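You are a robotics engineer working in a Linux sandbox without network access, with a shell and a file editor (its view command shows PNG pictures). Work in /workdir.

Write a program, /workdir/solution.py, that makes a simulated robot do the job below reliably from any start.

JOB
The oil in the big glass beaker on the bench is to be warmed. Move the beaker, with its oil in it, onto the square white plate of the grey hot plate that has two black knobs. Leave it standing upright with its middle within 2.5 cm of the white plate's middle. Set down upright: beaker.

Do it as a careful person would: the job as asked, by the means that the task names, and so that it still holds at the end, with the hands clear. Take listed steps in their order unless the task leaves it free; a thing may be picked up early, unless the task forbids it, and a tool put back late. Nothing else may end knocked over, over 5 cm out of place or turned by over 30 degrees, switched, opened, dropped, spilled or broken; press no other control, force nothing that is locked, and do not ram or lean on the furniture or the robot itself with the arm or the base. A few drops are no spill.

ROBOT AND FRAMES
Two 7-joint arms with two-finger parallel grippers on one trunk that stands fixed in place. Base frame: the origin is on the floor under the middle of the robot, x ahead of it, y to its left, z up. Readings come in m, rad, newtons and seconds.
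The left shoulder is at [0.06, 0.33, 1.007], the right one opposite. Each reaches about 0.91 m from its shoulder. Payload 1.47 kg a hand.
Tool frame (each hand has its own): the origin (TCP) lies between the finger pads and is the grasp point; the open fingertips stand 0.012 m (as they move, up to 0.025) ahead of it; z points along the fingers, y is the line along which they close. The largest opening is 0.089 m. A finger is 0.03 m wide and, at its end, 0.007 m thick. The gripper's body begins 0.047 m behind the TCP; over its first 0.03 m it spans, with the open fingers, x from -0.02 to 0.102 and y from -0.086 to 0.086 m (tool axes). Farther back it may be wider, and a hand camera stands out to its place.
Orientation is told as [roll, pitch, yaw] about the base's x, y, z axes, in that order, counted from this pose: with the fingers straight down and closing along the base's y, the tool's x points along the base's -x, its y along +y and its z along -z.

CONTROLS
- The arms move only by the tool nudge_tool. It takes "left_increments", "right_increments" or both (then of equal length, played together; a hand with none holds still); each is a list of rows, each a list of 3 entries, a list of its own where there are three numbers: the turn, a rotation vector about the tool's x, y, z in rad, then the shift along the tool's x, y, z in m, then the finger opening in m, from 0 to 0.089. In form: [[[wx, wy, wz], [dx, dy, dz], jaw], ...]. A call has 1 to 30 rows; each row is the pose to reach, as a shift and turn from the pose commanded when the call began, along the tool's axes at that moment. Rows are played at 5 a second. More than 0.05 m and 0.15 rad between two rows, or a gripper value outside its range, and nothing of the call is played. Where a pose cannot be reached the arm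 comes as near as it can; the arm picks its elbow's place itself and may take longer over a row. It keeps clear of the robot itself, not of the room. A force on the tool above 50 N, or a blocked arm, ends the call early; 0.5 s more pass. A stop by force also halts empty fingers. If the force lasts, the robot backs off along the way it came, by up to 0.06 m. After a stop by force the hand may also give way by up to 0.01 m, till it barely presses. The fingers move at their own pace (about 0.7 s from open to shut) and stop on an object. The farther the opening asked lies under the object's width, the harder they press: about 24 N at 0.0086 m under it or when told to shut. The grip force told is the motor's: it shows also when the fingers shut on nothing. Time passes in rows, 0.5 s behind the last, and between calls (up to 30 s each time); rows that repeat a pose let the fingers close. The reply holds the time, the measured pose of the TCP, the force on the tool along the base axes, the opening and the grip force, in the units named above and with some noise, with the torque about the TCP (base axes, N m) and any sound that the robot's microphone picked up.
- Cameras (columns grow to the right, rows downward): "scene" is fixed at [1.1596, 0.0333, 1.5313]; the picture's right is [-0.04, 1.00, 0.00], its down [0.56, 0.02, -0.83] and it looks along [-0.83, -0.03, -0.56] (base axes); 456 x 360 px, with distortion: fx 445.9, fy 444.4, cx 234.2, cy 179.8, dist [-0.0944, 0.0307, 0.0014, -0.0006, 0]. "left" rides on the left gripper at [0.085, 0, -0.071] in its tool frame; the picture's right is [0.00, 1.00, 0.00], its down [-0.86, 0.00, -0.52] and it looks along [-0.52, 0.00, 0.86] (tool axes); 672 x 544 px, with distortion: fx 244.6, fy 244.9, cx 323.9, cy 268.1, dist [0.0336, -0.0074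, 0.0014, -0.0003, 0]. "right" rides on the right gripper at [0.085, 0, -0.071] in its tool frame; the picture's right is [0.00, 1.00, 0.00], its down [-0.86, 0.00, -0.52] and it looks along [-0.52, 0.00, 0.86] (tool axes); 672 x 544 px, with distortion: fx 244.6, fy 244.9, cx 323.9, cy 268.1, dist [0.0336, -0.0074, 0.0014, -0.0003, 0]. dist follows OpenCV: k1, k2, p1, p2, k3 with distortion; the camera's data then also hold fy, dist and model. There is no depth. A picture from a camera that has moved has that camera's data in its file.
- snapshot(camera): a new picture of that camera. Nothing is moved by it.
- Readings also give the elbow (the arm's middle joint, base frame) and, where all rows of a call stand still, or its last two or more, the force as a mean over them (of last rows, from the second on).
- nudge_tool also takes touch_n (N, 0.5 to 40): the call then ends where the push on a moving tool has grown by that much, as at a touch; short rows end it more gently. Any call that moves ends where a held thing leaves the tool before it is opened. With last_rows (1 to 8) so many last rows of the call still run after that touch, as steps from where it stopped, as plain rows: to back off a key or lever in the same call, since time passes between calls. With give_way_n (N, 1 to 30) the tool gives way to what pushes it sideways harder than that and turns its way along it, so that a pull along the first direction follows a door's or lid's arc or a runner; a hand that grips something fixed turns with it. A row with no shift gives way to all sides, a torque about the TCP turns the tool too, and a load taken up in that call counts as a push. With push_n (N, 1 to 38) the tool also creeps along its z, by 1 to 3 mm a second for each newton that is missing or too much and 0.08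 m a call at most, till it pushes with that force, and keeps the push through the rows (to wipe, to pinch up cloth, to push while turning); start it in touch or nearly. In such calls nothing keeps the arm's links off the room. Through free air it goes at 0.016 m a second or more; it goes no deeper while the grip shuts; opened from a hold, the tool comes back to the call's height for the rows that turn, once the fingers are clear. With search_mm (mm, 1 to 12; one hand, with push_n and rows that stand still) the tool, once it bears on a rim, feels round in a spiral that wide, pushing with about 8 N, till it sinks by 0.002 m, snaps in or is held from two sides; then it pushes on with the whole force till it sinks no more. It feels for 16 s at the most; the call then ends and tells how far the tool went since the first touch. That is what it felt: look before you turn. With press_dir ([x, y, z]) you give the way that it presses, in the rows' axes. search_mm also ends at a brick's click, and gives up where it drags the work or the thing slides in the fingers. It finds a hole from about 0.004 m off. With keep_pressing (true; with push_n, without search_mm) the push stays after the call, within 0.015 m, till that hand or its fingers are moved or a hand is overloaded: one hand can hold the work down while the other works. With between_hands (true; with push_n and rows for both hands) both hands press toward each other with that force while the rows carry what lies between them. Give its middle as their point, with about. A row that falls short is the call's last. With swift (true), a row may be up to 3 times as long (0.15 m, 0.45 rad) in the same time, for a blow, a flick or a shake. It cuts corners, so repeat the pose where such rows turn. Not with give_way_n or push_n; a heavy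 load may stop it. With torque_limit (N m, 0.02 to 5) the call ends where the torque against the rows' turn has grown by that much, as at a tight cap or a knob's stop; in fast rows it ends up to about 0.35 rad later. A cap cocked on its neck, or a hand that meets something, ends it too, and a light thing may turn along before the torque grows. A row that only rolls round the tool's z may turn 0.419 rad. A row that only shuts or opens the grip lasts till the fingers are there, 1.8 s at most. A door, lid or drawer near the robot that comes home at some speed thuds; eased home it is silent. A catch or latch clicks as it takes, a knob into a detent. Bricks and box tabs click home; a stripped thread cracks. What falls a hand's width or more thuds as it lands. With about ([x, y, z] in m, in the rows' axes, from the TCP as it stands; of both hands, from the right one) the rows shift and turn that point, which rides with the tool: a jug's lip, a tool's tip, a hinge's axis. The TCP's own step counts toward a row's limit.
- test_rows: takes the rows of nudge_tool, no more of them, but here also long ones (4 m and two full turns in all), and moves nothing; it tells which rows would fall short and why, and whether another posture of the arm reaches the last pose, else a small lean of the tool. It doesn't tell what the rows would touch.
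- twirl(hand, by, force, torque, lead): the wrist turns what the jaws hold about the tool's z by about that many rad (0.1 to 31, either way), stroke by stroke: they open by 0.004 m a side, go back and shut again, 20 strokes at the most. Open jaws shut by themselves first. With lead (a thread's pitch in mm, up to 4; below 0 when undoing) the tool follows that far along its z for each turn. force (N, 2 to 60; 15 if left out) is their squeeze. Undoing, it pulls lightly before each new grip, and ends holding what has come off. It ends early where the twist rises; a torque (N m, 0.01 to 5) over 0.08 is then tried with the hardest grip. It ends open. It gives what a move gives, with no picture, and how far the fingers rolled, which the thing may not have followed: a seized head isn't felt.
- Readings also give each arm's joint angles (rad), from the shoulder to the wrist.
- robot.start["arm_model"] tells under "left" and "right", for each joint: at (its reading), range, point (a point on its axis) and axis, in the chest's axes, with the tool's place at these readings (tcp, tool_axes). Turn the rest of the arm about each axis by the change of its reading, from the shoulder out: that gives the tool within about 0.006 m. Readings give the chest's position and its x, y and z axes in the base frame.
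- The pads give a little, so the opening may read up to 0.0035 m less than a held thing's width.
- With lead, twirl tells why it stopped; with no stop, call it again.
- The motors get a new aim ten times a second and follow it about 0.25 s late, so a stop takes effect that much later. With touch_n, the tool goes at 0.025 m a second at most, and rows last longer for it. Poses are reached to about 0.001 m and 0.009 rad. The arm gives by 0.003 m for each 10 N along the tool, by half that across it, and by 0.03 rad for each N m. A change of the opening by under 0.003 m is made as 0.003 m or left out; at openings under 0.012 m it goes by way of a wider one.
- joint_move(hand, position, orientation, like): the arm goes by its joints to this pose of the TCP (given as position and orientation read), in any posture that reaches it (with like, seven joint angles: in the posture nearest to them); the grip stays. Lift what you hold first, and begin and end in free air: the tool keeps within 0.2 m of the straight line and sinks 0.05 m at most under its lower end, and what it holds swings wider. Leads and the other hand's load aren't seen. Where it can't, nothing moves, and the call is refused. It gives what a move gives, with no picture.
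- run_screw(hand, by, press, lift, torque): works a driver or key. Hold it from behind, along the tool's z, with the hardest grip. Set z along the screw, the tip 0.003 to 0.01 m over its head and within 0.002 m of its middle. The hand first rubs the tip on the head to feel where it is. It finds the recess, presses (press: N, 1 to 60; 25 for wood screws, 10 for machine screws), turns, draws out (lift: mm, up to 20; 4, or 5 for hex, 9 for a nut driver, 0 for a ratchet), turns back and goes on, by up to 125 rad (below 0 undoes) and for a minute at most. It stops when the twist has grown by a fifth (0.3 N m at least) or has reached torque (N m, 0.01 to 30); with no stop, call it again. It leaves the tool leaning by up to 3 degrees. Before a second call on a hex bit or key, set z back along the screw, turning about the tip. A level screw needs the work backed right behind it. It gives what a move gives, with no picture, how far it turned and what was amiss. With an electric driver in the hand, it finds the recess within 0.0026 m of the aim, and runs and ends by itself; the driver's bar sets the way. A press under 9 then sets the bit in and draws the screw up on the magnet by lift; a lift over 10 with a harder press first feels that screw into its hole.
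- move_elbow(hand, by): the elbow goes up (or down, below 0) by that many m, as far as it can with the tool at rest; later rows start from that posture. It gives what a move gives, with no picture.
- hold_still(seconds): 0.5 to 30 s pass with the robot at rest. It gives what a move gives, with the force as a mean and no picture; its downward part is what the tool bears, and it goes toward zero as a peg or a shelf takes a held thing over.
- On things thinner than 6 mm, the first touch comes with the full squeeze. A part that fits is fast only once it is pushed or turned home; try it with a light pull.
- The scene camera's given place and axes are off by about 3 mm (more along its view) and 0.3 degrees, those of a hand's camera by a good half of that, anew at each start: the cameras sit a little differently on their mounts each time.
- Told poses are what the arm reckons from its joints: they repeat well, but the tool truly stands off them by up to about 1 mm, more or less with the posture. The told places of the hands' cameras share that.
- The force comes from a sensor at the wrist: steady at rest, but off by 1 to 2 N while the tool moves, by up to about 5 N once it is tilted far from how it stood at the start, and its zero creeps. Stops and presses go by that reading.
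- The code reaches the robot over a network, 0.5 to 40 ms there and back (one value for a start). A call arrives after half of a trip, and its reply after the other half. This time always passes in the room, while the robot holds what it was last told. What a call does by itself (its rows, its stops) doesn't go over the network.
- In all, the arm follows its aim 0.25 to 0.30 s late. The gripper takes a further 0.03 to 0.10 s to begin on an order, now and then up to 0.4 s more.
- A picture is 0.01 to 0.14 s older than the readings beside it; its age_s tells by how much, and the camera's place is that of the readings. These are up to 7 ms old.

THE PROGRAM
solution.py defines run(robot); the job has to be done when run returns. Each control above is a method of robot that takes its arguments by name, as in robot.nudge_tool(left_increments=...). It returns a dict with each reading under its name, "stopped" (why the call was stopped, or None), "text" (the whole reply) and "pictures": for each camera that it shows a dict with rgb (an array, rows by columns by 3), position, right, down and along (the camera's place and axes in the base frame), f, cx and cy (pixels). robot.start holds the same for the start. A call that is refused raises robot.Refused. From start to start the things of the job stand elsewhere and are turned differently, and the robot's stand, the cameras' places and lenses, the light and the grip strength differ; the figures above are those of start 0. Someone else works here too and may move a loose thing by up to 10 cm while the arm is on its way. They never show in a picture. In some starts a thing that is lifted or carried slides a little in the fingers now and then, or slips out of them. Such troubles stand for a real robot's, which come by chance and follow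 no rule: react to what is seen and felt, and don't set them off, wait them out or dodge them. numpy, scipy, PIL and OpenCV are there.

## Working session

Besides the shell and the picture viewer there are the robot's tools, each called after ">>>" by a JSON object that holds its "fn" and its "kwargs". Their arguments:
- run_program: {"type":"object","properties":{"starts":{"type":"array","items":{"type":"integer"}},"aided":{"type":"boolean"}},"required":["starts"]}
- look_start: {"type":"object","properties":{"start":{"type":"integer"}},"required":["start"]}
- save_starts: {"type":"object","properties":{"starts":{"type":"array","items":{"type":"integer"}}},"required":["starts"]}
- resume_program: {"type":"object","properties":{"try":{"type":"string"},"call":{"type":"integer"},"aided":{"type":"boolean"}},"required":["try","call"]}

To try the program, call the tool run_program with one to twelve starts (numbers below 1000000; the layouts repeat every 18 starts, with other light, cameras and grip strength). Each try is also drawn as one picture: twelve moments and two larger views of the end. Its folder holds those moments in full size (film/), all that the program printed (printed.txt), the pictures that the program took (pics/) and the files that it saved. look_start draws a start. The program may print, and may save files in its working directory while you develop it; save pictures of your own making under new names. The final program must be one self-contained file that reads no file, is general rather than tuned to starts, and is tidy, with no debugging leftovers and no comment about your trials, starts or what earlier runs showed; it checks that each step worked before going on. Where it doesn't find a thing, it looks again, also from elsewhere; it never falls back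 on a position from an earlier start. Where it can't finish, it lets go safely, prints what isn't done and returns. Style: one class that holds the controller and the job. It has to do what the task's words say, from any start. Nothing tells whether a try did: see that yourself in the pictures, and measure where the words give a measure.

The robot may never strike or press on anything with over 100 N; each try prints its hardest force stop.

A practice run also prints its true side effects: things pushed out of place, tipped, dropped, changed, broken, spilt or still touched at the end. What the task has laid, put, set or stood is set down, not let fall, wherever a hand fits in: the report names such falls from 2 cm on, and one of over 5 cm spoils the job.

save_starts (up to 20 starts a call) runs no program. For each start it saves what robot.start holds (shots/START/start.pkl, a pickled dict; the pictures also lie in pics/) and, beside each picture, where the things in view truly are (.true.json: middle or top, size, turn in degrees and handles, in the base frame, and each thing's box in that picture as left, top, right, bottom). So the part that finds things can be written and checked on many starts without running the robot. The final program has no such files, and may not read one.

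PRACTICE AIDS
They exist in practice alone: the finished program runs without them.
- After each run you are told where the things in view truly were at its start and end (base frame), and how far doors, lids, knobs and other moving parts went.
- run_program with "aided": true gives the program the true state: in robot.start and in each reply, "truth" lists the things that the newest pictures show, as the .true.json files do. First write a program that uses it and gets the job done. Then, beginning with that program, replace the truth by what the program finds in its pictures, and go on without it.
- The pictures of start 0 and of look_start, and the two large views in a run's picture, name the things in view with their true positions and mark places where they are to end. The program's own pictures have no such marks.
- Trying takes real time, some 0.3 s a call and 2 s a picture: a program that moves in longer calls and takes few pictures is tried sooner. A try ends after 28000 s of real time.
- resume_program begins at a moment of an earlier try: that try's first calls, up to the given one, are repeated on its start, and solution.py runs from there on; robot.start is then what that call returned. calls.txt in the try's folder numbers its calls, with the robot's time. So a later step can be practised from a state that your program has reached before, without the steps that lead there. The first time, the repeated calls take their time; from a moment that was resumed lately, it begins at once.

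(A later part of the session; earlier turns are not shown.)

View /workdir/z.png

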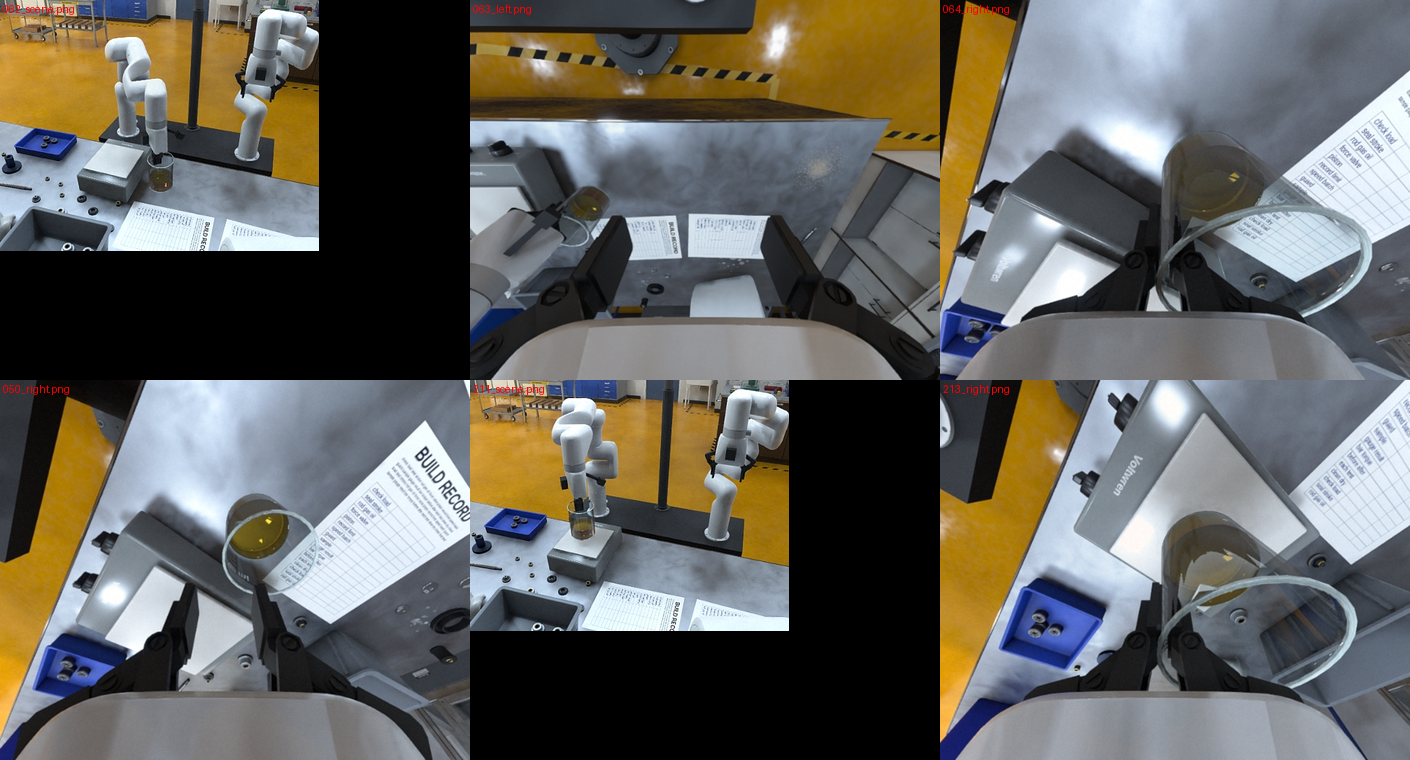

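```bash
cd /workdir && cat job.py && cat devwrap.py && ls
```

```text
"""Move the beaker of oil onto the middle of the hot plate's white plate.

The beaker is wider than the jaws, so its wall is pinched at the rim, well above the oil.
It travels low over the bench and is raised only beside the hot plate. Where no single arm
reaches both places, one arm stands it beside the hot plate and the other takes over.

Lengths are in metres, in the base frame. A beaker's place is the middle of its rim; the
plate's pose is the middle of its top and the yaw that points from its knobs to its back.
"""
import cv2
import numpy as np
from scipy.ndimage import maximum_filter
from scipy.optimize import least_squares
from scipy.spatial.transform import Rotation

HANDS = ("left", "right")
UP = np.array([0.0, 0.0, 1.0])
FINGERS_DOWN = np.diag([-1.0, 1.0, -1.0])

# The things of the job.
RIM_RADIUS = 0.0467
WALL_RADIUS = 0.044
BEAKER_HEIGHT = 0.125
PLATE_SIDE = 0.175
PLATE_HEIGHT = 0.10
HOUSING = ((-0.17, -0.10), (0.12, 0.10))  # footprint's corners in the plate's axes
KNOBS = ((-0.157, -0.045, -0.05), (-0.157, 0.045, -0.05))

# Where they are searched for.
SEARCH_AREA = (0.25, 0.95, -0.55, 0.60)
PLATE_LEVELS = np.arange(0.87, 1.07, 0.015)
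VANTAGES = ((0.45, 0.20, 1.25), (0.50, 0.36, 1.22), (0.30, 0.20, 1.30))  # left hand; right mirrored

# How the beaker is handled.
OPEN, AJAR, SHUT = 0.089, 0.04, 0.0
GRIP_DEPTH = 0.023  # TCP under the rim
CLEAR_OF_RIM = 0.035  # TCP over the rim, with the fingertips out of the beaker
LOOK_HEIGHT = 0.085
CARRY_GAP = 0.022  # beaker's foot over what it passes
MAX_SLIDE = 0.010
TOLERANCE = 0.015
ATTEMPTS = 10


class BeakerJob:
    """The controller and the job. A step that does not work raises RuntimeError."""

    def __init__(self, robot):
        self.robot = robot
        self.readings = robot.start
        self.jaw = dict.fromkeys(HANDS, OPEN)
        self.arms = {hand: self.measure_arm(hand) for hand in HANDS}
        self.plate = None
        self.hand = None  # the hand that is at the beaker
        self.yaw = 0.0
        self.grip_offset = None  # from the rim's middle to the TCP
        self.refuge = None  # where the held beaker can be stood if the carry fails
        self.empty_force = 0.0
        self.weight = 0.0
        self.rim_over_tcp = 0.0
        self.slide = 0.0

    # ---------------------------------------------------------------- the job

    def run(self):
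        trouble = "it is not in the plate's middle"
        for attempts_left in range(ATTEMPTS, -1, -1):
            try:
                rim, views = self.survey()
                if rim is None:
                    trouble = f"no {'hot plate' if self.plate is None else 'upright beaker'} is seen"
                    break
                miss = np.linalg.norm(rim[:2] - self.plate[:2])
                if self.on_hot_plate(rim) and miss < TOLERANCE:
                    print(f"Done: the beaker stands {miss * 1000:.0f} mm from the plate's middle.")
                    return
                if attempts_left:
                    self.transfer(rim, *self.plan(rim, views))
            except (RuntimeError, self.robot.Refused) as setback:
                trouble = str(setback)
                print(f"Setback: {trouble}")
                self.recover()
        print(f"Not done: the beaker has not been stood on the white plate ({trouble}).")

    def transfer(self, rim, hand, yaw, grip_offset, spot, onto_plate):
        """Take the beaker to the spot beside the hot plate and, if asked, on to the plate."""
        self.pick_up(hand, rim, yaw, grip_offset)
        if not self.on_hot_plate(rim):
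            self.carry_low(spot)
        if onto_plate:
            self.carry_onto_plate()
        self.set_down()
        self.release()

    def pick_up(self, hand, rim, yaw, grip_offset):
        self.move(hand, self.pull_in(hand, rim + grip_offset + (LOOK_HEIGHT + GRIP_DEPTH) * UP),
                  yaw, jaw=AJAR)
        rim = self.confirm_rim(hand, rim, within=0.02, support=0.4)
        self.hand, self.yaw, self.grip_offset = hand, yaw, grip_offset
        self.move(hand, rim + grip_offset + (CLEAR_OF_RIM + GRIP_DEPTH) * UP, yaw, speed=0.06)
        self.confirm_rim(hand, rim, within=0.006, support=0.3)
        self.move(hand, rim + grip_offset, yaw, speed=0.02, touch_n=4)
        self.confirm_rim(hand, rim, within=0.008, support=0.2)

        self.empty_force = self.vertical_force()
        self.refuge, self.slide = rim, 0.0
        self.set_jaw(SHUT)
        if not self.wall_in_fingers():
            raise RuntimeError("the fingers did not close on the beaker's wall")
        self.move(hand, rim + grip_offset + CARRY_GAP * UP, yaw, speed=0.025)
        self.weight = self.empty_force - self.vertical_force()
        if self.weight < 2.0 or not self.wall_in_fingers():
            raise RuntimeError("the beaker did not come up with the hand")
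        height = self.held_rim_height()
        self.rim_over_tcp = GRIP_DEPTH if height is None else height
        if self.rim_over_tcp < GRIP_DEPTH - MAX_SLIDE - 0.003:
            raise RuntimeError("the beaker has slid in the fingers")

    def carry_low(self, spot):
        start = self.refuge
        way = np.append(spot[:2] - start[:2], 0.0)
        legs = int(np.ceil(np.linalg.norm(way) / 0.15)) if np.linalg.norm(way) > 0.008 else 0
        for leg in range(1, legs + 1):
            self.refuge = start + way * leg / legs
            self.carry(self.refuge + CARRY_GAP * UP)
            if self.slide > MAX_SLIDE:
                raise RuntimeError("the beaker has slid in the fingers")

    def carry_onto_plate(self):
        planned = self.plate.copy()
        self.track_plate()
        if np.linalg.norm(self.plate[:2] - planned[:2]) > 0.015:
            raise RuntimeError("the hot plate has been moved")
        if not self.on_hot_plate(self.refuge):
            self.carry(np.append(self.refuge[:2], self.goal()[2] + CARRY_GAP))
            if self.slide > MAX_SLIDE:
                raise RuntimeError("the beaker has slid in the fingers")
        for _ in range(3):
            self.carry(self.goal() + CARRY_GAP * UP, destination=self.goal())
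            self.track_plate()
            if np.linalg.norm(self.plate[:2] - self.refuge[:2]) < 0.005:
                return

    def carry(self, rim, destination=None):
        """Move the held beaker's rim there, then feel and look whether it is still held well."""
        self.move(self.hand, rim + self.grip_offset + self.slide * UP, self.yaw, speed=0.07)
        if destination is not None:
            self.refuge = destination
        if not self.wall_in_fingers() or self.load() < 0.5 * self.weight:
            raise RuntimeError("the hand no longer bears the beaker")
        height = self.held_rim_height()
        if height is not None:
            self.slide = max(0.0, self.rim_over_tcp - height)

    def set_down(self):
        """Lower the beaker until what is under it bears its weight."""
        lowest = np.append(self.position(self.hand)[:2], self.refuge[2] - GRIP_DEPTH - 0.012)
        if self.load() > 0.6 * self.weight:
            near = lowest + (0.012 + self.slide + CARRY_GAP) * UP
            if self.position(self.hand)[2] > near[2] + 0.015:
                self.glide(self.hand, near, self.yaw, speed=0.04)
            self.glide(self.hand, lowest, self.yaw, speed=0.01, touch_n=3)
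        for _ in range(40):
            if self.load() < 0.3 * self.weight:
                return
            if self.position(self.hand)[2] < lowest[2] + 0.001:
                break
            self.glide(self.hand, self.position(self.hand) - 0.001 * UP, self.yaw)
        raise RuntimeError("nothing took the beaker's weight")

    def release(self):
        """Open the fingers and draw them straight up out of the beaker."""
        self.set_jaw(AJAR)
        if self.readings[f"{self.hand}_finger_gap"] < AJAR - 0.01:
            raise RuntimeError("the fingers did not open")
        here = self.position(self.hand)
        rise = np.clip(self.goal()[2] - here[2], -CLEAR_OF_RIM, GRIP_DEPTH) + CLEAR_OF_RIM
        self.glide(self.hand, here + rise * UP, self.yaw, speed=0.04)
        self.hand = None

    def recover(self):
        """Stand the beaker down if it is still held, and get the hand clear of it."""
        if self.hand is None:
            return
        try:
            if self.wall_in_fingers() and self.load() > 2.0:
                self.weight = self.load()
                over_refuge = np.append((self.refuge + self.grip_offset)[:2],
                                        self.position(self.hand)[2])
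                self.glide(self.hand, over_refuge, self.yaw, speed=0.02, touch_n=6)
                self.set_down()
            self.release()
        except (RuntimeError, self.robot.Refused) as setback:
            print(f"Setback while letting go: {setback}")

    # ---------------------------------------------------------------- planning

    def goal(self):
        return self.plate[:3] + BEAKER_HEIGHT * UP

    def on_hot_plate(self, rim):
        return abs(rim[2] - self.goal()[2]) < 0.02

    def from_plate_axes(self, points):
        return self.plate[:3] + Rotation.from_euler("z", self.plate[3]).apply(points)

    def housing_distance(self, points):
        """Level distance of points from the hot plate's housing."""
        local = Rotation.from_euler("z", -self.plate[3]).apply(points - self.plate[:3])[..., :2]
        return np.linalg.norm(local - np.clip(local, *HOUSING), axis=-1)

    def plan(self, rim, views):
        """Choose the hand, its grip and the spot beside the hot plate; park the other hand."""
        options = []
        over_plate = self.goal() + CLEAR_OF_RIM * UP
        for spot, spot_cost in self.spots(rim, views):
            raised = np.append(spot[:2], self.goal()[2] + CARRY_GAP - GRIP_DEPTH)
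            for hand, other in (HANDS, HANDS[::-1]):
                cost, *grip = self.best_grip(hand, rim, [raised, over_plate])
                options.append((spot_cost + cost, hand, *grip, spot, [raised, over_plate]))
                if np.linalg.norm(spot - rim) > 0.03:
                    over_spot = [spot + CLEAR_OF_RIM * UP]
                    cost, *grip = self.best_grip(hand, rim, over_spot)
                    cost += 0.3 + self.best_grip(other, spot, [raised, over_plate])[0]
                    options.append((spot_cost + cost, hand, *grip, spot, over_spot))
        options.sort(key=lambda option: option[0])
        for cost, hand, yaw, offset, spot, stations in options[:12]:
            if not np.isfinite(cost):
                break
            self.park(HANDS[hand == "left"])
            route = [rim + CLEAR_OF_RIM * UP, rim - GRIP_DEPTH * UP, *stations]
            if self.in_reach(hand, [point + offset for point in route], yaw):
                return hand, yaw, offset - GRIP_DEPTH * UP, spot, len(stations) == 2
        raise RuntimeError("no grip on the beaker is in reach")

    def spots(self, rim, views):
        """Places for the beaker beside the hot plate that a low carry gets to, with their cost."""
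        if self.on_hot_plate(rim):
            return [(rim, 0.0)]
        gap = self.housing_distance(rim)
        found = [(rim, 0.0)] if gap > RIM_RADIUS + 0.025 else []
        for back in np.arange(-0.10, 0.03, 0.02):
            for side in (-0.22, -0.19, 0.19, 0.22):
                spot = np.append(self.from_plate_axes([back, side, 0.0])[:2], rim[2])
                closest = self.housing_distance(np.linspace(rim, spot, 30)).min()
                if closest > min(gap - 0.002, RIM_RADIUS + 0.025):
                    found.append((spot, self.clutter(views, spot - BEAKER_HEIGHT * UP)))
        return [(spot, clutter + np.linalg.norm((spot - self.goal())[:2])
                 + 0.3 * np.linalg.norm(spot - rim)) for spot, clutter in found]

    def best_grip(self, hand, rim, stations):
        """Cost, hand yaw and place on the wall that leave the arm the most reach to spare."""
        yaws = np.tile(np.linspace(0.0, 1.9, 20), 2) * (1 if hand == "left" else -1)
        outward = np.stack([-np.sin(yaws), np.cos(yaws), 0 * yaws], -1)
        outward[20:] *= -1
        points = np.array([rim + CLEAR_OF_RIM * UP, *stations]) + WALL_RADIUS * outward[:, None]
        spare = self.spare_reach(hand, points)
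        cost = 600 * np.sum(np.maximum(0.04 - spare, 0) ** 2, 1) + 0.02 * np.abs(np.abs(yaws) - 0.9)
        cost[spare.min(1) < -0.005] = np.inf
        if not self.on_hot_plate(rim):
            cost[self.housing_distance(rim + (WALL_RADIUS + 0.03) * outward) < 0.03] = np.inf
        best = cost.argmin()
        return cost[best], yaws[best], WALL_RADIUS * outward[best]

    def measure_arm(self, hand):
        """Shoulder, stretched length up to the wrist, and the TCP's drop and offset from it."""
        model = self.robot.start["arm_model"][hand]
        shoulder, elbow, wrist = (np.array(model["point"][joint]) for joint in (1, 3, 5))
        tool = np.array(model["tcp"]) - wrist
        drop = abs(tool @ model["axis"][6])
        return (shoulder + self.robot.start["chest position"],
                np.linalg.norm(elbow - shoulder) + np.linalg.norm(wrist - elbow),
                drop, np.sqrt(tool @ tool - drop ** 2))

    def spare_reach(self, hand, points):
        """How much farther out than these points the TCP gets with the fingers down."""
        shoulder, length, drop, offset = self.arms[hand]
        away = points - shoulder
        level = np.sqrt(np.maximum(length ** 2 - (away[..., 2] + drop) ** 2, 0))
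        return level + offset - np.linalg.norm(away[..., :2], axis=-1)

    def pull_in(self, hand, point):
        """The point, drawn toward the shoulder if it lies at the end of the arm's reach."""
        inward = (self.arms[hand][0] - point) * [1, 1, 0]
        lack = max(0.0, 0.02 - self.spare_reach(hand, point))
        return point + lack * inward / np.linalg.norm(inward)

    def in_reach(self, hand, route, yaw):
        rows = [[*(part.tolist() for part in self.step_to(hand, point, yaw)), self.jaw[hand]]
                for point in route]
        return "every row is in reach" in self.robot.test_rows(**{f"{hand}_increments": rows})["text"]

    # ---------------------------------------------------------------- moving and feeling

    def position(self, hand):
        return np.array(self.readings[f"{hand}_position"])

    def step_to(self, hand, position, yaw):
        """Turn and shift, in the tool's axes, to that position with the fingers down."""
        axes = Rotation.from_euler("xyz", self.readings[f"{hand}_orientation"]).as_matrix()
        axes = axes @ FINGERS_DOWN
        wanted = Rotation.from_euler("z", yaw).as_matrix() @ FINGERS_DOWN
        return (Rotation.from_matrix(axes.T @ wanted).as_rotvec(),
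                axes.T @ (position - self.position(hand)))

    def glide(self, hand, position, yaw, speed=0.14, jaw=None, **guard):
        """Go in a straight line with a soft start and stop; tell why it was stopped, if so."""
< truncated lines 309-368 >
...d is not None:
            raise RuntimeError("the hand is still at the beaker")
        if self.plate is None:
            self.plate = self.find_plate([self.view(camera, picture) for camera, picture
                                          in self.robot.start["pictures"].items()])
        self.face_plate()
        for vantage in (None, *VANTAGES):
            if vantage is not None:
                self.withdraw("left", np.array(vantage))
                self.withdraw("right", np.array(vantage) * [1, -1, 1])
            views = self.look("scene", *HANDS)
            plate = None if self.plate is None else self.find_plate(views, near=self.plate)
            if plate is None:
                plate = self.find_plate(views)
            if plate is not None:
                self.plate = plate
                rim = self.find_beaker(views)
                if rim is not None:
                    return rim, views
        return None, views

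    def face_plate(self):
        """Put the nearer hand's camera in front of the plate and park the other hand."""
        if self.plate is None:
            return
        near = HANDS[int(self.plate[1] < 0)]
        self.park(HANDS[near == "left"])
        self.withdraw(near, self.pull_in(near, self.plate[:3] + [-0.14, 0.0, 0.22]))

    def track_plate(self):
        """Update the plate's pose while the beaker is held."""
        for _ in range(2):
            plate = self.find_plate(self.look("scene", *HANDS), near=self.plate)
            if plate is not None:
                self.plate = plate
                return
        raise RuntimeError("the hot plate is out of sight")

    def find_plate(self, views, near=None):
        """The pose of a light square of the plate's size with two black knobs before it."""
        area, levels = SEARCH_AREA, PLATE_LEVELS
        if near is not None:
            area, levels = np.repeat(near[:2], 2) + [-0.13, 0.13, -0.13, 0.13], near[2:3]
        yaws = np.radians(np.arange(-40, 50, 10))
        outlines = [self.plate_outline(np.array([0, 0, 0, yaw]), 5) for yaw in yaws]
        guesses = []
        for z in levels:
            cells, votes = self.vote(views, area, z, outlines, self.plate_contrast, 0.005, 0.012)
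            turn, i, j = np.unravel_index(votes.argmax(), votes.shape)
            guesses.append((votes.max(), np.append(cells[i, j], yaws[turn])))
        guesses.sort(key=lambda guess: -guess[0])
        pose, support = max((self.fit(views, guess, self.plate_outline, self.plate_contrast, 3)
                             for _, guess in guesses[:4]), key=lambda fit: fit[1].sum())
        if support.max() < 0.5 or support.sum() < 0.9:
            return None
        turns = pose[3] + np.arange(-1, 3) * np.pi / 2
        if near is not None:
            return np.append(pose[:3], turns[np.cos(turns - near[3]).argmax()])
        knobs = [self.knobs_seen(views, pose[:3], yaw) for yaw in turns]
        return np.append(pose[:3], turns[np.argmax(knobs)]) if max(knobs) > 0.3 else None

    def knobs_seen(self, views, top, yaw):
        """How clearly two dark spots with a lighter gap show where the knobs belong."""
        places = top + Rotation.from_euler("z", yaw).apply(np.linspace(*KNOBS, 3))
        total = 0.0
        for view in views:
            one, gap, other = self.sample(view, "light", places[None])[0]
            total += np.fmax(gap - np.maximum(one, other), 0)
        return total

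    def find_beaker(self, views):
        """The place of a level glass rim with amber oil under it, on the bench or the plate."""
        on_plate = np.repeat(self.plate[:2], 2) + [-0.13, 0.13, -0.13, 0.13]
        best, best_score = None, 0.0
        for area, z in ((SEARCH_AREA, self.goal()[2] - PLATE_HEIGHT), (on_plate, self.goal()[2])):
            for guess, votes in self.rim_guesses(views, area, z, 6):
                oil = np.clip([self.oil_seen(view, guess) / 0.2 for view in views], 0, 1)
                if oil.sum() < 1.2 or votes < 0.5:
                    continue
                rim, support = self.fit(views, guess, self.rim_outline, self.rim_contrast, 6)
                score = votes + 0.3 * oil.sum()
                if score > best_score and support.max() > 0.3 and abs(rim[2] - z) < 0.015:
                    best, best_score = rim, score
        return best

    def rim_guesses(self, views, area, z, count):
        outline = self.rim_outline(np.zeros(3), 40)
        cells, (votes,) = self.vote(views, area, z, [outline], self.rim_contrast, 0.002, 0.006)
        for _ in range(count):
            peak = np.unravel_index(votes.argmax(), votes.shape)
            yield cells[peak], votes[peak]
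            votes[np.linalg.norm(cells - cells[peak], axis=-1) < 0.02] = 0

    def oil_seen(self, view, rim):
        """How much more amber the beaker's lower part is than what lies around it."""
        middle = rim - (BEAKER_HEIGHT - 0.025) * UP
        ring = self.rim_outline(rim, 24)[1]
        inside, around = self.sample(view, "amber", middle + np.stack([0.02 * ring, 0.09 * ring]))
        if np.isnan(inside).any() or np.isnan(around).all():
            return 0.0
        return np.median(inside) - np.nanpercentile(around, 35)

    def clutter(self, views, foot):
        """The share of the bench round that point that is not plain bare top."""
        ring = self.rim_outline(foot, 36)[1]
        points = foot + np.linspace(0.01, 0.06, 8)[:, None, None] * ring
        shares = []
        for view in views:
            tint = self.sample(view, "amber", points)
            bare = (self.sample(view, "detail", points) < 0.05) & (np.abs(tint) < 0.45)
            shares.append(1 - bare.mean())
        return np.median(shares)

    def confirm_rim(self, hand, rim, within, support):
        """The rim's place in that hand's camera, which has to be near the expected one."""
        views = self.look(hand)
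        area = np.repeat(rim[:2], 2) + [-within, within, -within, within]
        guesses = [rim, next(self.rim_guesses(views, area, rim[2], 1))[0]]
        seen, share = max((self.fit(views, guess, self.rim_outline, self.rim_contrast, 6)
                           for guess in guesses), key=lambda fit: fit[1][0])
        if share[0] < support or np.abs(seen - rim).max() > within:
            raise RuntimeError("the beaker is not where it was seen")
        return seen

    def held_rim_height(self):
        """How far the held beaker's rim stands over the TCP, or None if it does not show."""
        views = self.look(self.hand)
        tcp = self.position(self.hand)
        rim, share = max((self.fit(views, tcp - self.grip_offset - slide * UP,
                                   self.rim_outline, self.rim_contrast, 6)
                          for slide in (0.0, 0.007, 0.014, 0.021)), key=lambda fit: fit[1][0])
        return rim[2] - tcp[2] if share[0] > 0.2 else None

    # ---------------------------------------------------------------- outlines in pictures

    def look(self, *cameras):
        return [self.view(camera, self.robot.snapshot(camera=camera)["pictures"][camera])
                for camera in cameras]

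    @staticmethod
    def view(camera, picture):
        """A picture with its log brightness, fine detail, amber tint and weight in a fit."""
        rgb = cv2.GaussianBlur(np.asarray(picture["rgb"], np.float32), (0, 0), 0.6) + 20
        light = np.log(rgb.mean(2))
        soft = cv2.GaussianBlur(rgb, (0, 0), 1.2)
        return dict(picture, light=light, weight=1.0 if camera in HANDS else 0.3,
                    detail=np.abs(np.log(soft.mean(2)) - cv2.GaussianBlur(light, (0, 0), 3)),
                    amber=np.log(soft[..., :2].mean(2) / soft[..., 2]))

    @staticmethod
    def project(view, points):
        """Pixels of the points, and the pixels per metre at each."""
        rays = points - view["position"]
        depth = np.maximum(rays @ view["along"], 1e-3)
        x, y = rays @ view["right"] / depth, rays @ view["down"] / depth
        r2 = x * x + y * y
        k1, k2, p1, p2, k3 = view["dist"]
        gain = 1 + r2 * (k1 + r2 * (k2 + r2 * k3))
        u = view["f"] * (x * gain + 2 * p1 * x * y + p2 * (r2 + 2 * x * x)) + view["cx"]
        v = view["fy"] * (y * gain + p1 * (r2 + 2 * y * y) + 2 * p2 * x * y) + view["cy"]
        return np.where((r2 < 4)[..., None], np.stack([u, v], -1), -1e3), view["f"] / depth

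    @staticmethod
    def read(image, pixels):
        """The image's values at a 2-d array of pixels; NaN outside the picture."""
        return cv2.remap(image, pixels.astype(np.float32), None, cv2.INTER_LINEAR,
                         borderValue=np.nan)

    def sample(self, view, layer, points):
        return self.read(view[layer], self.project(view, points)[0])

    @staticmethod
    def rim_outline(pose, count=72):
        """Points on the rim and the outward direction at each."""
        angles = np.arange(count) * 2 * np.pi / count
        outward = np.stack([np.cos(angles), np.sin(angles), 0 * angles], -1)
        return pose[:3] + RIM_RADIUS * outward, outward

    @staticmethod
    def plate_outline(pose, count=16):
        """Points on the plate's four edges and the outward direction at each."""
        angles = np.repeat(pose[3] + np.arange(4) * np.pi / 2, count)
        outward = np.stack([np.cos(angles), np.sin(angles), 0 * angles], -1)
        along = np.tile(np.linspace(-0.43, 0.43, count), 4)[:, None] * np.cross(UP, outward)
        return pose[:3] + PLATE_SIDE * (outward / 2 + along), outward

    @staticmethod
    def rim_contrast(inner, on, outer):
        """The rim is a light line, which looks a little darker only before something white."""
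        darker = np.where(on > np.log(170), np.minimum(inner, outer) - on, -1)
        return np.maximum(on - np.maximum(inner, outer), darker) / 0.08

    @staticmethod
    def plate_contrast(inner, on, outer):
        """The plate's edge is a step from white to grey; a step to black is a finger's."""
        return np.where(inner - outer < 1.1, (inner - outer) / 0.25, 0)

    def vote(self, views, area, z, outlines, contrast, step, flank):
        """For each outline and each cell of a level grid, the share of it that the views show."""
        pad = int((np.abs([points for points, _ in outlines]).max() + flank) / step) + 2
        x, y = np.meshgrid(np.arange(area[0] - pad * step, area[1] + pad * step, step),
                           np.arange(area[2] - pad * step, area[3] + pad * step, step),
                           indexing="ij")
        cells = np.stack([x, y, np.full_like(x, z)], -1)
        rows, columns = x.shape[0] - 2 * pad, x.shape[1] - 2 * pad
        slack = 1 + 2 * int(0.004 / step) if len(views) > 1 else 1  # the cameras disagree a little
        votes = np.zeros((len(outlines), rows, columns), np.float32)
        for view in views:
            flat = self.sample(view, "light", cells)
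            for total, (points, outward) in zip(votes, outlines):
                across = points[:, None] + np.array([[-flank], [0], [flank]]) * outward[:, None]
                share = np.zeros_like(total)
                for shifts in np.rint(across / step).astype(int) + pad:
                    seen = contrast(*(flat[i:i + rows, j:j + columns] for i, j, _ in shifts))
                    share += np.fmin(np.fmax(seen, 0), 1) / len(points)
                total += 0.8 * maximum_filter(share, slack) + 0.2 * share
        return cells[pad:pad + rows, pad:pad + columns], votes

    def match(self, view, points, outward, contrast, flank, span):
        """Search across an outline for its best contrast: pixels, unit steps and strengths."""
        pixels, scale = self.project(view, points)
        tangent = self.project(view, points + 0.001 * np.cross(UP, outward))[0] - pixels
        normal = tangent[:, ::-1] * [1, -1] / (np.linalg.norm(tangent, axis=1)[:, None] + 1e-9)
        outside = self.project(view, points + 0.001 * outward)[0] - pixels
        normal *= np.sign(np.sum(normal * outside, 1))[:, None]
        size = np.maximum(0.5, 0.0006 * scale)[:, None]
        offsets = np.arange(-span - flank - 1, span + flank + 2)[:, None]
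        profile = self.read(view["light"], pixels[:, None] + offsets * (size * normal)[:, None])
        profile = (profile[:, :-2] + profile[:, 1:-1] + profile[:, 2:]) / 3
        seen = np.nan_to_num(contrast(*(profile[:, start:start + 2 * span + 1]
                                        for start in (0, flank, 2 * flank))))
        steps = np.arange(-span, span + 1)
        best = steps[np.argmax(seen * (1 - 0.3 * (steps / span) ** 2), 1)]
        strength = np.where(seen.max(1) > 0.3, np.minimum(seen.max(1), 1), 0)
        return pixels + best[:, None] * size * normal, normal / size, strength

    def fit(self, views, pose, outline, contrast, flank):
        """Refine an outline's pose; also give the share of it that each view then shows."""
        for span in (14, 8, 4):
            matches = [self.match(view, *outline(pose), contrast, flank, span) for view in views]

            def misfit(trial):
                points = outline(trial)[0]
                return np.concatenate([
                    view["weight"] * strength
                    * np.sum((self.project(view, points)[0] - pixels) * across, 1)
                    for view, (pixels, across, strength) in zip(views, matches)])

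            pose = least_squares(misfit, pose, loss="cauchy", f_scale=1.5, x_scale=0.001,
                                 max_nfev=20).x
        return pose, np.array([self.match(view, *outline(pose), contrast, flank, 1)[2].mean()
                               for view in views])


def run(robot):
    BeakerJob(robot).run()


# ---- development logging only
_log=open('log.txt','w')
def _w(*a): print(*a,file=_log,flush=True)
def _r(x):
    if isinstance(x,(np.ndarray,float,np.floating)): return np.round(x,4).tolist()
    if isinstance(x,tuple): return tuple(_r(y) for y in x if not isinstance(y,list))
    return x
def _wrap(name):
    f=getattr(BeakerJob,name)
    def g(self,*a,**k):
        try: out=f(self,*a,**k)
        except Exception as e:
            _w(name,'RAISED',e); raise
        R=self.readings
        if name in('glide','set_jaw','vertical_force'):
            h=a[0] if name=='glide' else self.hand
            _w(' ',name,R['clock'],h,R[h+'_position'],R[h+'_orientation'],'F',R[h+'_ft_force'],'T',R[h+'_wrist_torque'],'gap',R[h+'_finger_gap'],R[h+'_grip_force'],(R['stopped'] or '')[:70],[(x,R[x]) for x in R if 'sound' in x or 'heard' in x] or '')
        elif name=='fit': _w('    fit',a[2].__name__,_r(out))
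        else: _w(name,_r(out))
        return out
    setattr(BeakerJob,name,g)
for _n in 'glide set_jaw vertical_force fit find_plate find_beaker plan confirm_rim held_rim_height in_reach'.split(): _wrap(_n)
common.py
devwrap.py
job.py
m_left0.png
m_left1.png
m_right0.png
m_right1.png
m_scene0.png
m_scene1.png
mont.py
pics
runs
shots
show.py
solution.py
start0
summ.py
t1.py
t2.py
vis.py
z.png
```

```bash
cd /workdir && sed -n 300,375p job.py; ls runs; cat summ.py; cat runs/006_start4/log.txt | cut -c1-220 | head -120
```

```text
        axes = Rotation.from_euler("xyz", self.readings[f"{hand}_orientation"]).as_matrix()
        axes = axes @ FINGERS_DOWN
        wanted = Rotation.from_euler("z", yaw).as_matrix() @ FINGERS_DOWN
        return (Rotation.from_matrix(axes.T @ wanted).as_rotvec(),
                axes.T @ (position - self.position(hand)))

    def glide(self, hand, position, yaw, speed=0.14, jaw=None, **guard):
        """Go in a straight line with a soft start and stop; tell why it was stopped, if so."""
        if jaw is not None:
            self.jaw[hand] = jaw
        while True:
            turn, shift = self.step_to(hand, position, yaw)
            count = max(2, int(np.ceil(max(5 * np.linalg.norm(shift) / speed,
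                                           np.linalg.norm(turn) / 0.085))))
            calls = int(np.ceil(count / 30))
            count = int(np.ceil(count / calls))
            parts = (1 - np.cos(np.pi * np.arange(1, count + 1) / count)) / (2 * calls)
            rows = [[(turn * part).tolist(), (shift * part).tolist(), self.jaw[hand]]
                    for part in parts]
            before = self.position(hand)
            self.readings = self.robot.nudge_tool(**{f"{hand}_increments": rows}, **guard)
            stuck = np.linalg.norm(self.position(hand) - before) < 0.002
            if calls == 1 or stuck or self.readings["stopped"]:
                return self.readings["stopped"]

    def move(self, hand, position, yaw, **how):
        """Glide there and make sure of the arrival."""
        stopped = self.glide(hand, position, yaw, **how)
        if stopped:
            raise RuntimeError(stopped)
        if np.linalg.norm(self.position(hand) - position) > 0.006:
            raise RuntimeError(f"the {hand} hand fell short of its aim")

    def withdraw(self, hand, position):
        """Take an empty hand up and over to a place high above the bench, and open it there."""
        here = self.position(hand)
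        if np.linalg.norm(here - position) < 0.01:
            return
        if self.plate is not None and here[2] < self.goal()[2] + CLEAR_OF_RIM - 0.01:
            above = self.pull_in(hand, np.append(here[:2], self.goal()[2] + CLEAR_OF_RIM))
            self.glide(hand, above, self.readings[f"{hand}_orientation"][2], speed=0.08)
        self.glide(hand, position, 0.0, jaw=self.jaw[hand])
        if self.jaw[hand] != OPEN:
            self.glide(hand, position, 0.0, jaw=OPEN)

    def park(self, hand):
        self.withdraw(hand, self.arms[hand][0] + [0.30, 0.0, 0.21])

    def set_jaw(self, opening):
        self.jaw[self.hand] = opening
        rows = [[[0, 0, 0], [0, 0, 0], opening]] * 4
        self.readings = self.robot.nudge_tool(**{f"{self.hand}_increments": rows})

    def wall_in_fingers(self):
        return 0.0015 < self.readings[f"{self.hand}_finger_gap"] < 0.014

    def vertical_force(self):
        self.readings = self.robot.hold_still(seconds=0.5)
        return self.readings[f"{self.hand}_ft_force"][2]

    def load(self):
        return self.empty_force - self.vertical_force()

    # ---------------------------------------------------------------- finding things

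    def survey(self):
        """With the hands clear, find the plate and the beaker, from other places if need be."""
        if self.hand is not None:
            raise RuntimeError("the hand is still at the beaker")
        if self.plate is None:
            self.plate = self.find_plate([self.view(camera, picture) for camera, picture
                                          in self.robot.start["pictures"].items()])
        self.face_plate()
        for vantage in (None, *VANTAGES):
            if vantage is not None:
                self.withdraw("left", np.array(vantage))
002_start9
005_start0
005_start1
005_start10
005_start11
005_start13
005_start2
005_start3
005_start4
005_start5
005_start6
005_start7
005_start8
006_start1
006_start12
006_start2
006_start4
import sys,glob,re
for d in sorted(glob.glob(f'/workdir/runs/{sys.argv[1]}_*')):
    print(d.split('/')[-1], open(d+'/printed.txt').read().strip().replace('\n',' | ')[:400])
    fit plate_outline ([0.559, -0.1519, 0.9577, -0.0019], [0.25, 1.0, 0.8342000246047974])
    fit plate_outline ([0.5591, -0.1519, 0.9577, -0.0024], [0.25, 1.0, 0.8342999815940857])
    fit plate_outline ([0.5589, -0.152, 0.9577, -0.0032], [0.25, 1.0, 0.8355000019073486])
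    fit plate_outline ([0.5564, -0.1515, 0.961, -0.0108], [0.7872999906539917, 1.0, 0.7314000129699707])
find_plate [0.5564, -0.1515, 0.961, -0.0108]
  glide 3.1 left [0.3595, 0.3306, 1.2175] [0.0, 0.0, 0.0] F [0.0, -0.1, -0.1] T [0.02, 0.0, 0.0] gap 0.0888 0.0  
  glide 4.9 right [0.4173, -0.1523, 1.181] [-0.002, 0.002, -0.002] F [-0.2, 0.0, 0.2] T [-0.01, -0.02, -0.01] gap 0.0888 0.1  
    fit plate_outline ([0.5595, -0.1522, 0.9574, -0.0037], [0.25, 0.7188000082969666, 1.0])
find_plate [0.5595, -0.1522, 0.9574, -0.0037]
    fit rim_outline ([0.5569, 0.2521, 0.9823], [0.14890000224113464, 0.6811000108718872, 0.7822999954223633])
    fit rim_outline ([0.5418, 0.2491, 0.9818], [0.9747999906539917, 0.1868000030517578, 0.21060000360012054])
    fit rim_outline ([0.5432, 0.2607, 0.9825], [0.2922999858856201, 0.2888000011444092, 0.303600013256073])
    fit rim_outline ([0.594, 0.22, 0.9801], [0.07289999723434448, 0.25450000166893005, 0.17100000381469727])
find_beaker [0.5569, 0.2521, 0.9823]
  glide 7.2 right [0.3595, -0.3305, 1.2171] [0.0, 0.0, -0.002] F [-0.1, 0.0, 0.0] T [0.0, -0.02, 0.0] gap 0.0888 0.1  
in_reach True
plan ('left', 0.9, [-0.0345, 0.0274, -0.023], [0.5602, 0.0378, 0.9823], False)
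  glide 10.0 left [0.5228, 0.2796, 1.0673] [0.004, 0.002, 0.901] F [-0.2, -0.1, 0.2] T [0.01, -0.03, 0.0] gap 0.0397 0.0  
    fit rim_outline ([0.5549, 0.2514, 0.9845], [0.8439000248908997])
    fit rim_outline ([0.5549, 0.2514, 0.9845], [0.8439000248908997])
confirm_rim [0.5549, 0.2514, 0.9845]
  glide 11.4 left [0.5204, 0.2785, 1.0189] [-0.005, 0.0, 0.899] F [-0.1, 0.2, 0.0] T [-0.03, -0.01, 0.01] gap 0.0397 0.1  
    fit rim_outline ([0.5554, 0.2517, 0.9837], [0.705299973487854])
    fit rim_outline ([0.5557, 0.2515, 0.9833], [0.6995999813079834])
confirm_rim [0.5554, 0.2517, 0.9837]
  glide 15.2 left [0.5204, 0.2786, 0.9616] [0.002, -0.003, 0.899] F [-0.2, 0.0, 0.2] T [-0.01, -0.03, 0.01] gap 0.0397 0.1  
    fit rim_outline ([0.5517, 0.2528, 0.9871], [0.513700008392334])
    fit rim_outline ([0.5518, 0.2528, 0.987], [0.5184000134468079])
confirm_rim [0.5518, 0.2528, 0.987]
  vertical_force 16.2 left [0.5204, 0.2786, 0.9617] [0.002, -0.003, 0.899] F [-0.2, 0.0, 0.2] T [0.0, -0.03, 0.01] gap 0.0397 0.0  
  set_jaw 17.9 left [0.5205, 0.2788, 0.9619] [-0.004, -0.005, 0.901] F [0.1, 0.8, 0.4] T [-0.12, -0.13, 0.04] gap 0.0076 28.1  
  glide 19.5 left [0.5209, 0.279, 0.9828] [0.01, 0.001, 0.899] F [0.2, -0.3, -5.0] T [0.17, 0.17, 0.01] gap 0.0076 28.0  
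  vertical_force 20.5 left [0.5212, 0.2782, 0.9829] [0.01, 0.002, 0.897] F [0.0, 0.0, -5.0] T [0.13, 0.15, 0.01] gap 0.0076 27.8  
    fit rim_outline ([0.5604, 0.2502, 1.0008], [0.6557000279426575])
    fit rim_outline ([0.5609, 0.2504, 1.0008], [0.6223000288009644])
    fit rim_outline ([0.5583, 0.2527, 0.9902], [0.259799987077713])
    fit rim_outline ([0.5554, 0.2524, 0.9885], [0.2874000072479248])
held_rim_height 0.0179
  glide 22.7 left [0.5226, 0.1719, 0.9834] [-0.002, 0.0, 0.897] F [0.1, 0.2, -4.8] T [0.09, 0.16, 0.01] gap 0.0076 27.6  
  vertical_force 23.7 left [0.5226, 0.1721, 0.9842] [-0.001, 0.002, 0.899] F [0.0, 0.1, -4.8] T [0.1, 0.15, 0.01] gap 0.0076 27.6  
    fit rim_outline ([0.5635, 0.1445, 1.0026], [0.559499979019165])
    fit rim_outline ([0.5634, 0.1444, 1.0027], [0.5562000274658203])
    fit rim_outline ([0.5598, 0.1453, 0.9934], [0.2752000093460083])
    fit rim_outline ([0.5561, 0.1419, 0.9843], [0.32690000534057617])
held_rim_height 0.0184
  glide 25.9 left [0.5258, 0.0651, 0.9831] [-0.002, 0.0, 0.897] F [-0.2, 0.1, -4.6] T [0.08, 0.15, -0.01] gap 0.0076 28.2  
  vertical_force 26.9 left [0.526, 0.0655, 0.9835] [-0.002, 0.002, 0.899] F [-0.3, 0.1, -4.6] T [0.11, 0.12, 0.0] gap 0.0076 27.6  
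    fit rim_outline ([0.5628, 0.0359, 0.9979], [0.7293999791145325])
    fit rim_outline ([0.5627, 0.0359, 0.998], [0.7332000136375427])
    fit rim_outline ([0.5627, 0.0359, 0.998], [0.732699990272522])
    fit rim_outline ([0.5624, 0.0351, 0.9846], [0.30970001220703125])
held_rim_height 0.0145
  vertical_force 28.0 left [0.526, 0.0655, 0.9834] [-0.002, 0.002, 0.899] F [-0.3, 0.1, -4.5] T [0.11, 0.11, 0.0] gap 0.0076 27.8  
  glide 30.6 left [0.5266, 0.0653, 0.9685] [-0.006, 0.002, 0.897] F [-0.1, -0.2, -3.7] T [0.05, 0.09, -0.01] gap 0.0076 27.5 stopped in row 10 (left hand): the force on the tool changed by as muc 
  vertical_force 31.6 left [0.5266, 0.0654, 0.9685] [-0.006, 0.002, 0.897] F [-0.1, -0.3, -3.6] T [0.06, 0.08, -0.01] gap 0.0076 28.6  
  glide 32.5 left [0.5267, 0.0654, 0.9687] [-0.004, 0.002, 0.906] F [-0.3, -0.3, -2.9] T [0.03, 0.05, -0.02] gap 0.0076 27.9  
  vertical_force 33.5 left [0.5266, 0.0654, 0.9686] [-0.004, 0.002, 0.906] F [-0.1, -0.2, -3.0] T [0.0, 0.02, -0.02] gap 0.0076 27.6  
  glide 34.5 left [0.5267, 0.0655, 0.9685] [0.0, -0.004, 0.897] F [-0.4, 0.5, -0.3] T [-0.06, -0.04, 0.01] gap 0.0076 28.6  
  vertical_force 35.5 left [0.5265, 0.0655, 0.9683] [0.0, -0.005, 0.899] F [-0.3, 0.5, -0.3] T [-0.06, -0.07, 0.01] gap 0.0076 28.4  
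  set_jaw 38.0 left [0.5263, 0.0657, 0.9681] [-0.004, 0.0, 0.899] F [-0.1, -0.1, 0.1] T [0.02, -0.01, 0.0] gap 0.0399 0.0  
  glide 40.2 left [0.5269, 0.0653, 1.0247] [0.014, -0.003, 0.898] F [-0.1, 0.0, 0.0] T [0.01, -0.02, 0.0] gap 0.0399 0.0  
  glide 42.1 left [0.5259, 0.0649, 1.1172] [-0.002, -0.002, 0.899] F [-0.1, -0.3, -0.5] T [0.02, -0.02, 0.0] gap 0.0399 0.0  
  glide 45.1 left [0.3591, 0.3293, 1.2173] [0.002, -0.004, 0.002] F [0.1, 0.1, -0.1] T [-0.02, 0.01, 0.01] gap 0.0399 0.1  
  glide 46.6 left [0.3597, 0.3303, 1.2171] [0.0, 0.005, 0.002] F [-0.2, -0.1, -0.2] T [0.01, -0.03, 0.01] gap 0.0888 0.0  
  glide 48.5 right [0.4198, -0.1516, 1.1768] [-0.002, 0.0, 0.0] F [0.1, 0.0, -0.1] T [-0.01, 0.02, 0.01] gap 0.0888 0.1  
    fit plate_outline ([0.5595, -0.1523, 0.9573, -0.0016], [0.25, 0.7031000256538391, 1.0])
find_plate [0.5595, -0.1523, 0.9573, -0.0016]
    fit rim_outline ([0.5614, 0.0366, 0.9828], [0.15279999375343323, 0.9124000072479248, 0.5504999756813049])
    fit rim_outline ([0.543, 0.0272, 0.979], [0.9259999990463257, 0.2648000121116638, 0.24609999358654022])
    fit rim_outline ([0.545, 0.0648, 0.9832], [0.15360000729560852, 0.295199990272522, 0.18080000579357147])
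find_beaker [0.5614, 0.0366, 0.9828]
in_reach True
plan ('right', -0.9, [-0.0345, -0.0274, -0.023], [0.5614, 0.0366, 0.9828], True)
  glide 51.6 right [0.527, 0.0092, 1.0676] [-0.003, 0.0, -0.901] F [0.1, 0.1, -0.2] T [-0.01, 0.02, -0.01] gap 0.0399 0.1  
    fit rim_outline ([0.5596, 0.0372, 0.9825], [0.7724000215530396])
    fit rim_outline ([0.5596, 0.0374, 0.9831], [0.7644000053405762])
confirm_rim [0.5596, 0.0372, 0.9825]
  glide 53.2 right [0.5253, 0.0095, 1.0183] [-0.001, 0.0, -0.899] F [0.0, 0.0, -0.3] T [-0.01, 0.01, -0.01] gap 0.0399 0.0  
    fit rim_outline ([0.5594, 0.0366, 0.9816], [0.8540999889373779])
    fit rim_outline ([0.5594, 0.0366, 0.9816], [0.8540999889373779])
confirm_rim [0.5594, 0.0366, 0.9816]
  glide 57.0 right [0.5251, 0.0096, 0.959] [0.003, -0.002, -0.899] F [0.3, 0.1, -0.1] T [-0.02, 0.05, 0.0] gap 0.0399 0.0  
    fit rim_outline ([0.5582, 0.0375, 0.983], [0.5175999999046326])
    fit rim_outline ([0.5582, 0.0375, 0.983], [0.5175999999046326])
confirm_rim [0.5582, 0.0375, 0.983]
  vertical_force 58.0 right [0.5251, 0.0096, 0.9593] [0.005, -0.002, -0.899] F [0.3, 0.0, 0.1] T [-0.01, 0.05, 0.0] gap 0.0399 0.0  
  set_jaw 59.8 right [0.525, 0.0097, 0.9594] [0.007, -0.002, -0.897] F [-0.2, 0.2, 0.0] T [0.05, 0.0, 0.05] gap 0.0061 27.0  
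  glide 61.3 right [0.5253, 0.0095, 0.9817] [-0.007, 0.003, -0.9] F [-0.1, -0.1, -5.0] T [-0.12, 0.14, -0.01] gap 0.0061 28.1  
  vertical_force 62.3 right [0.5254, 0.0095, 0.9816] [-0.007, 0.003, -0.9] F [0.0, -0.1, -5.0] T [-0.12, 0.15, -0.01] gap 0.0061 27.7  
    fit rim_outline ([0.561, 0.0367, 1.0009], [0.5911999940872192])
    fit rim_outline ([0.5609, 0.0367, 1.0009], [0.5809999704360962])
    fit rim_outline ([0.5607, 0.0384, 0.9901], [0.20900000631809235])
    fit rim_outline ([0.5592, 0.0382, 0.9887], [0.25619998574256897])
held_rim_height 0.0193
    fit plate_outline ([0.5594, -0.1525, 0.957, -0.011], [0.24729999899864197, 0.3125, 0.4018000066280365])
find_plate None
    fit plate_outline ([0.5595, -0.1527, 0.957, -0.0091], [0.25, 0.3125, 0.40149998664855957])
find_plate None
  vertical_force 63.7 right [0.5254, 0.0096, 0.9817] [-0.007, 0.003, -0.9] F [-0.2, 0.0, -5.0] T [-0.13, 0.13, -0.01] gap 0.0061 27.5  
  vertical_force 64.7 right [0.5254, 0.0096, 0.9817] [-0.007, 0.003, -0.9] F [0.0, -0.1, -4.9] T [-0.12, 0.15, -0.01] gap 0.0061 27.6  
  glide 65.6 right [0.5249, 0.0104, 0.9809] [0.004, -0.004, -0.901] F [0.2, -0.3, -5.0] T [-0.09, 0.19, 0.0] gap 0.0061 27.7  
  vertical_force 66.6 right [0.5248, 0.0102, 0.9812] [0.004, -0.004, -0.901] F [0.2, -0.3, -5.0] T [-0.09, 0.18, 0.0] gap 0.0061 27.9  
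  glide 69.7 right [0.5249, 0.0102, 0.9604] [0.007, 0.003, -0.901] F [-0.2, 0.0, -3.1] T [-0.07, 0.04, -0.01] gap 0.0061 28.1 stopped in row 13 (right hand): the force on the tool changed by as mu 
  vertical_force 70.7 right [0.5251, 0.0103, 0.9607] [0.007, 0.003, -0.901] F [-0.1, 0.2, -3.3] T [-0.06, 0.04, -0.01] gap 0.0061 27.6  
  glide 71.6 right [0.5254, 0.0107, 0.9611] [-0.002, -0.002, -0.899] F [-0.7, -0.2, -1.1] T [0.08, -0.06, 0.03] gap 0.0061 28.0  
  vertical_force 72.6 right [0.5253, 0.0105, 0.9608] [0.001, 0.0, -0.899] F [-0.5, -0.3, -1.3] T [0.04, -0.07, 0.01] gap 0.0061 27.4  
  set_jaw 74.1 right [0.5254, 0.0107, 0.9595] [-0.007, 0.002, -0.899] F [0.0, -0.1, -0.2] T [0.02, -0.01, 0.0] gap 0.0399 0.1  
  glide 76.3 right [0.5247, 0.01, 1.0174] [0.002, 0.0, -0.899] F [0.3, 0.1, -0.3] T [-0.01, 0.05, 0.0] gap 0.0399 0.0  
  glide 78.2 right [0.5246, 0.0107, 1.1172] [0.0, 0.0, -0.899] F [0.4, 0.1, -0.3] T [-0.02, 0.05, -0.01] gap 0.0399 0.0  
  glide 81.0 right [0.4188, -0.1519, 1.1771] [0.0, 0.001, -0.002] F [0.1, 0.2, -0.2] T [-0.04, 0.02, 0.0] gap 0.0399 0.1  
  glide 81.9 right [0.4199, -0.1514, 1.1771] [0.0, 0.001, -0.002] F [0.3, 0.0, -0.2] T [0.0, 0.04, 0.0] gap 0.0888 0.0  
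    fit plate_outline ([0.5598, -0.1522, 0.9574, -0.0006], [0.25, 0.7031000256538391, 1.0])
find_plate [0.5598, -0.1522, 0.9574, -0.0006]
    fit rim_outline ([0.5592, 0.0356, 0.9829], [0.15279999375343323, 0.9089000225067139, 0.5920000076293945])
    fit rim_outline ([0.5486, 0.0309, 0.9842], [0.9821000099182129, 0.27379998564720154, 0.20999999344348907])
    fit rim_outline ([0.5496, 0.0246, 0.9813], [0.45419999957084656, 0.20829999446868896, 0.22310000658035278])
find_beaker [0.5592, 0.0356, 0.9829]
in_reach True
plan ('right', -0.9, [-0.0345, -0.0274, -0.023], [0.5592, 0.0356, 0.9829], True)
  glide 85.0 right [0.525, 0.0072, 1.0677] [-0.002, -0.007, -0.901] F [0.1, 0.2, -0.5] T [-0.03, 0.02, 0.0] gap 0.0403 0.3  
```

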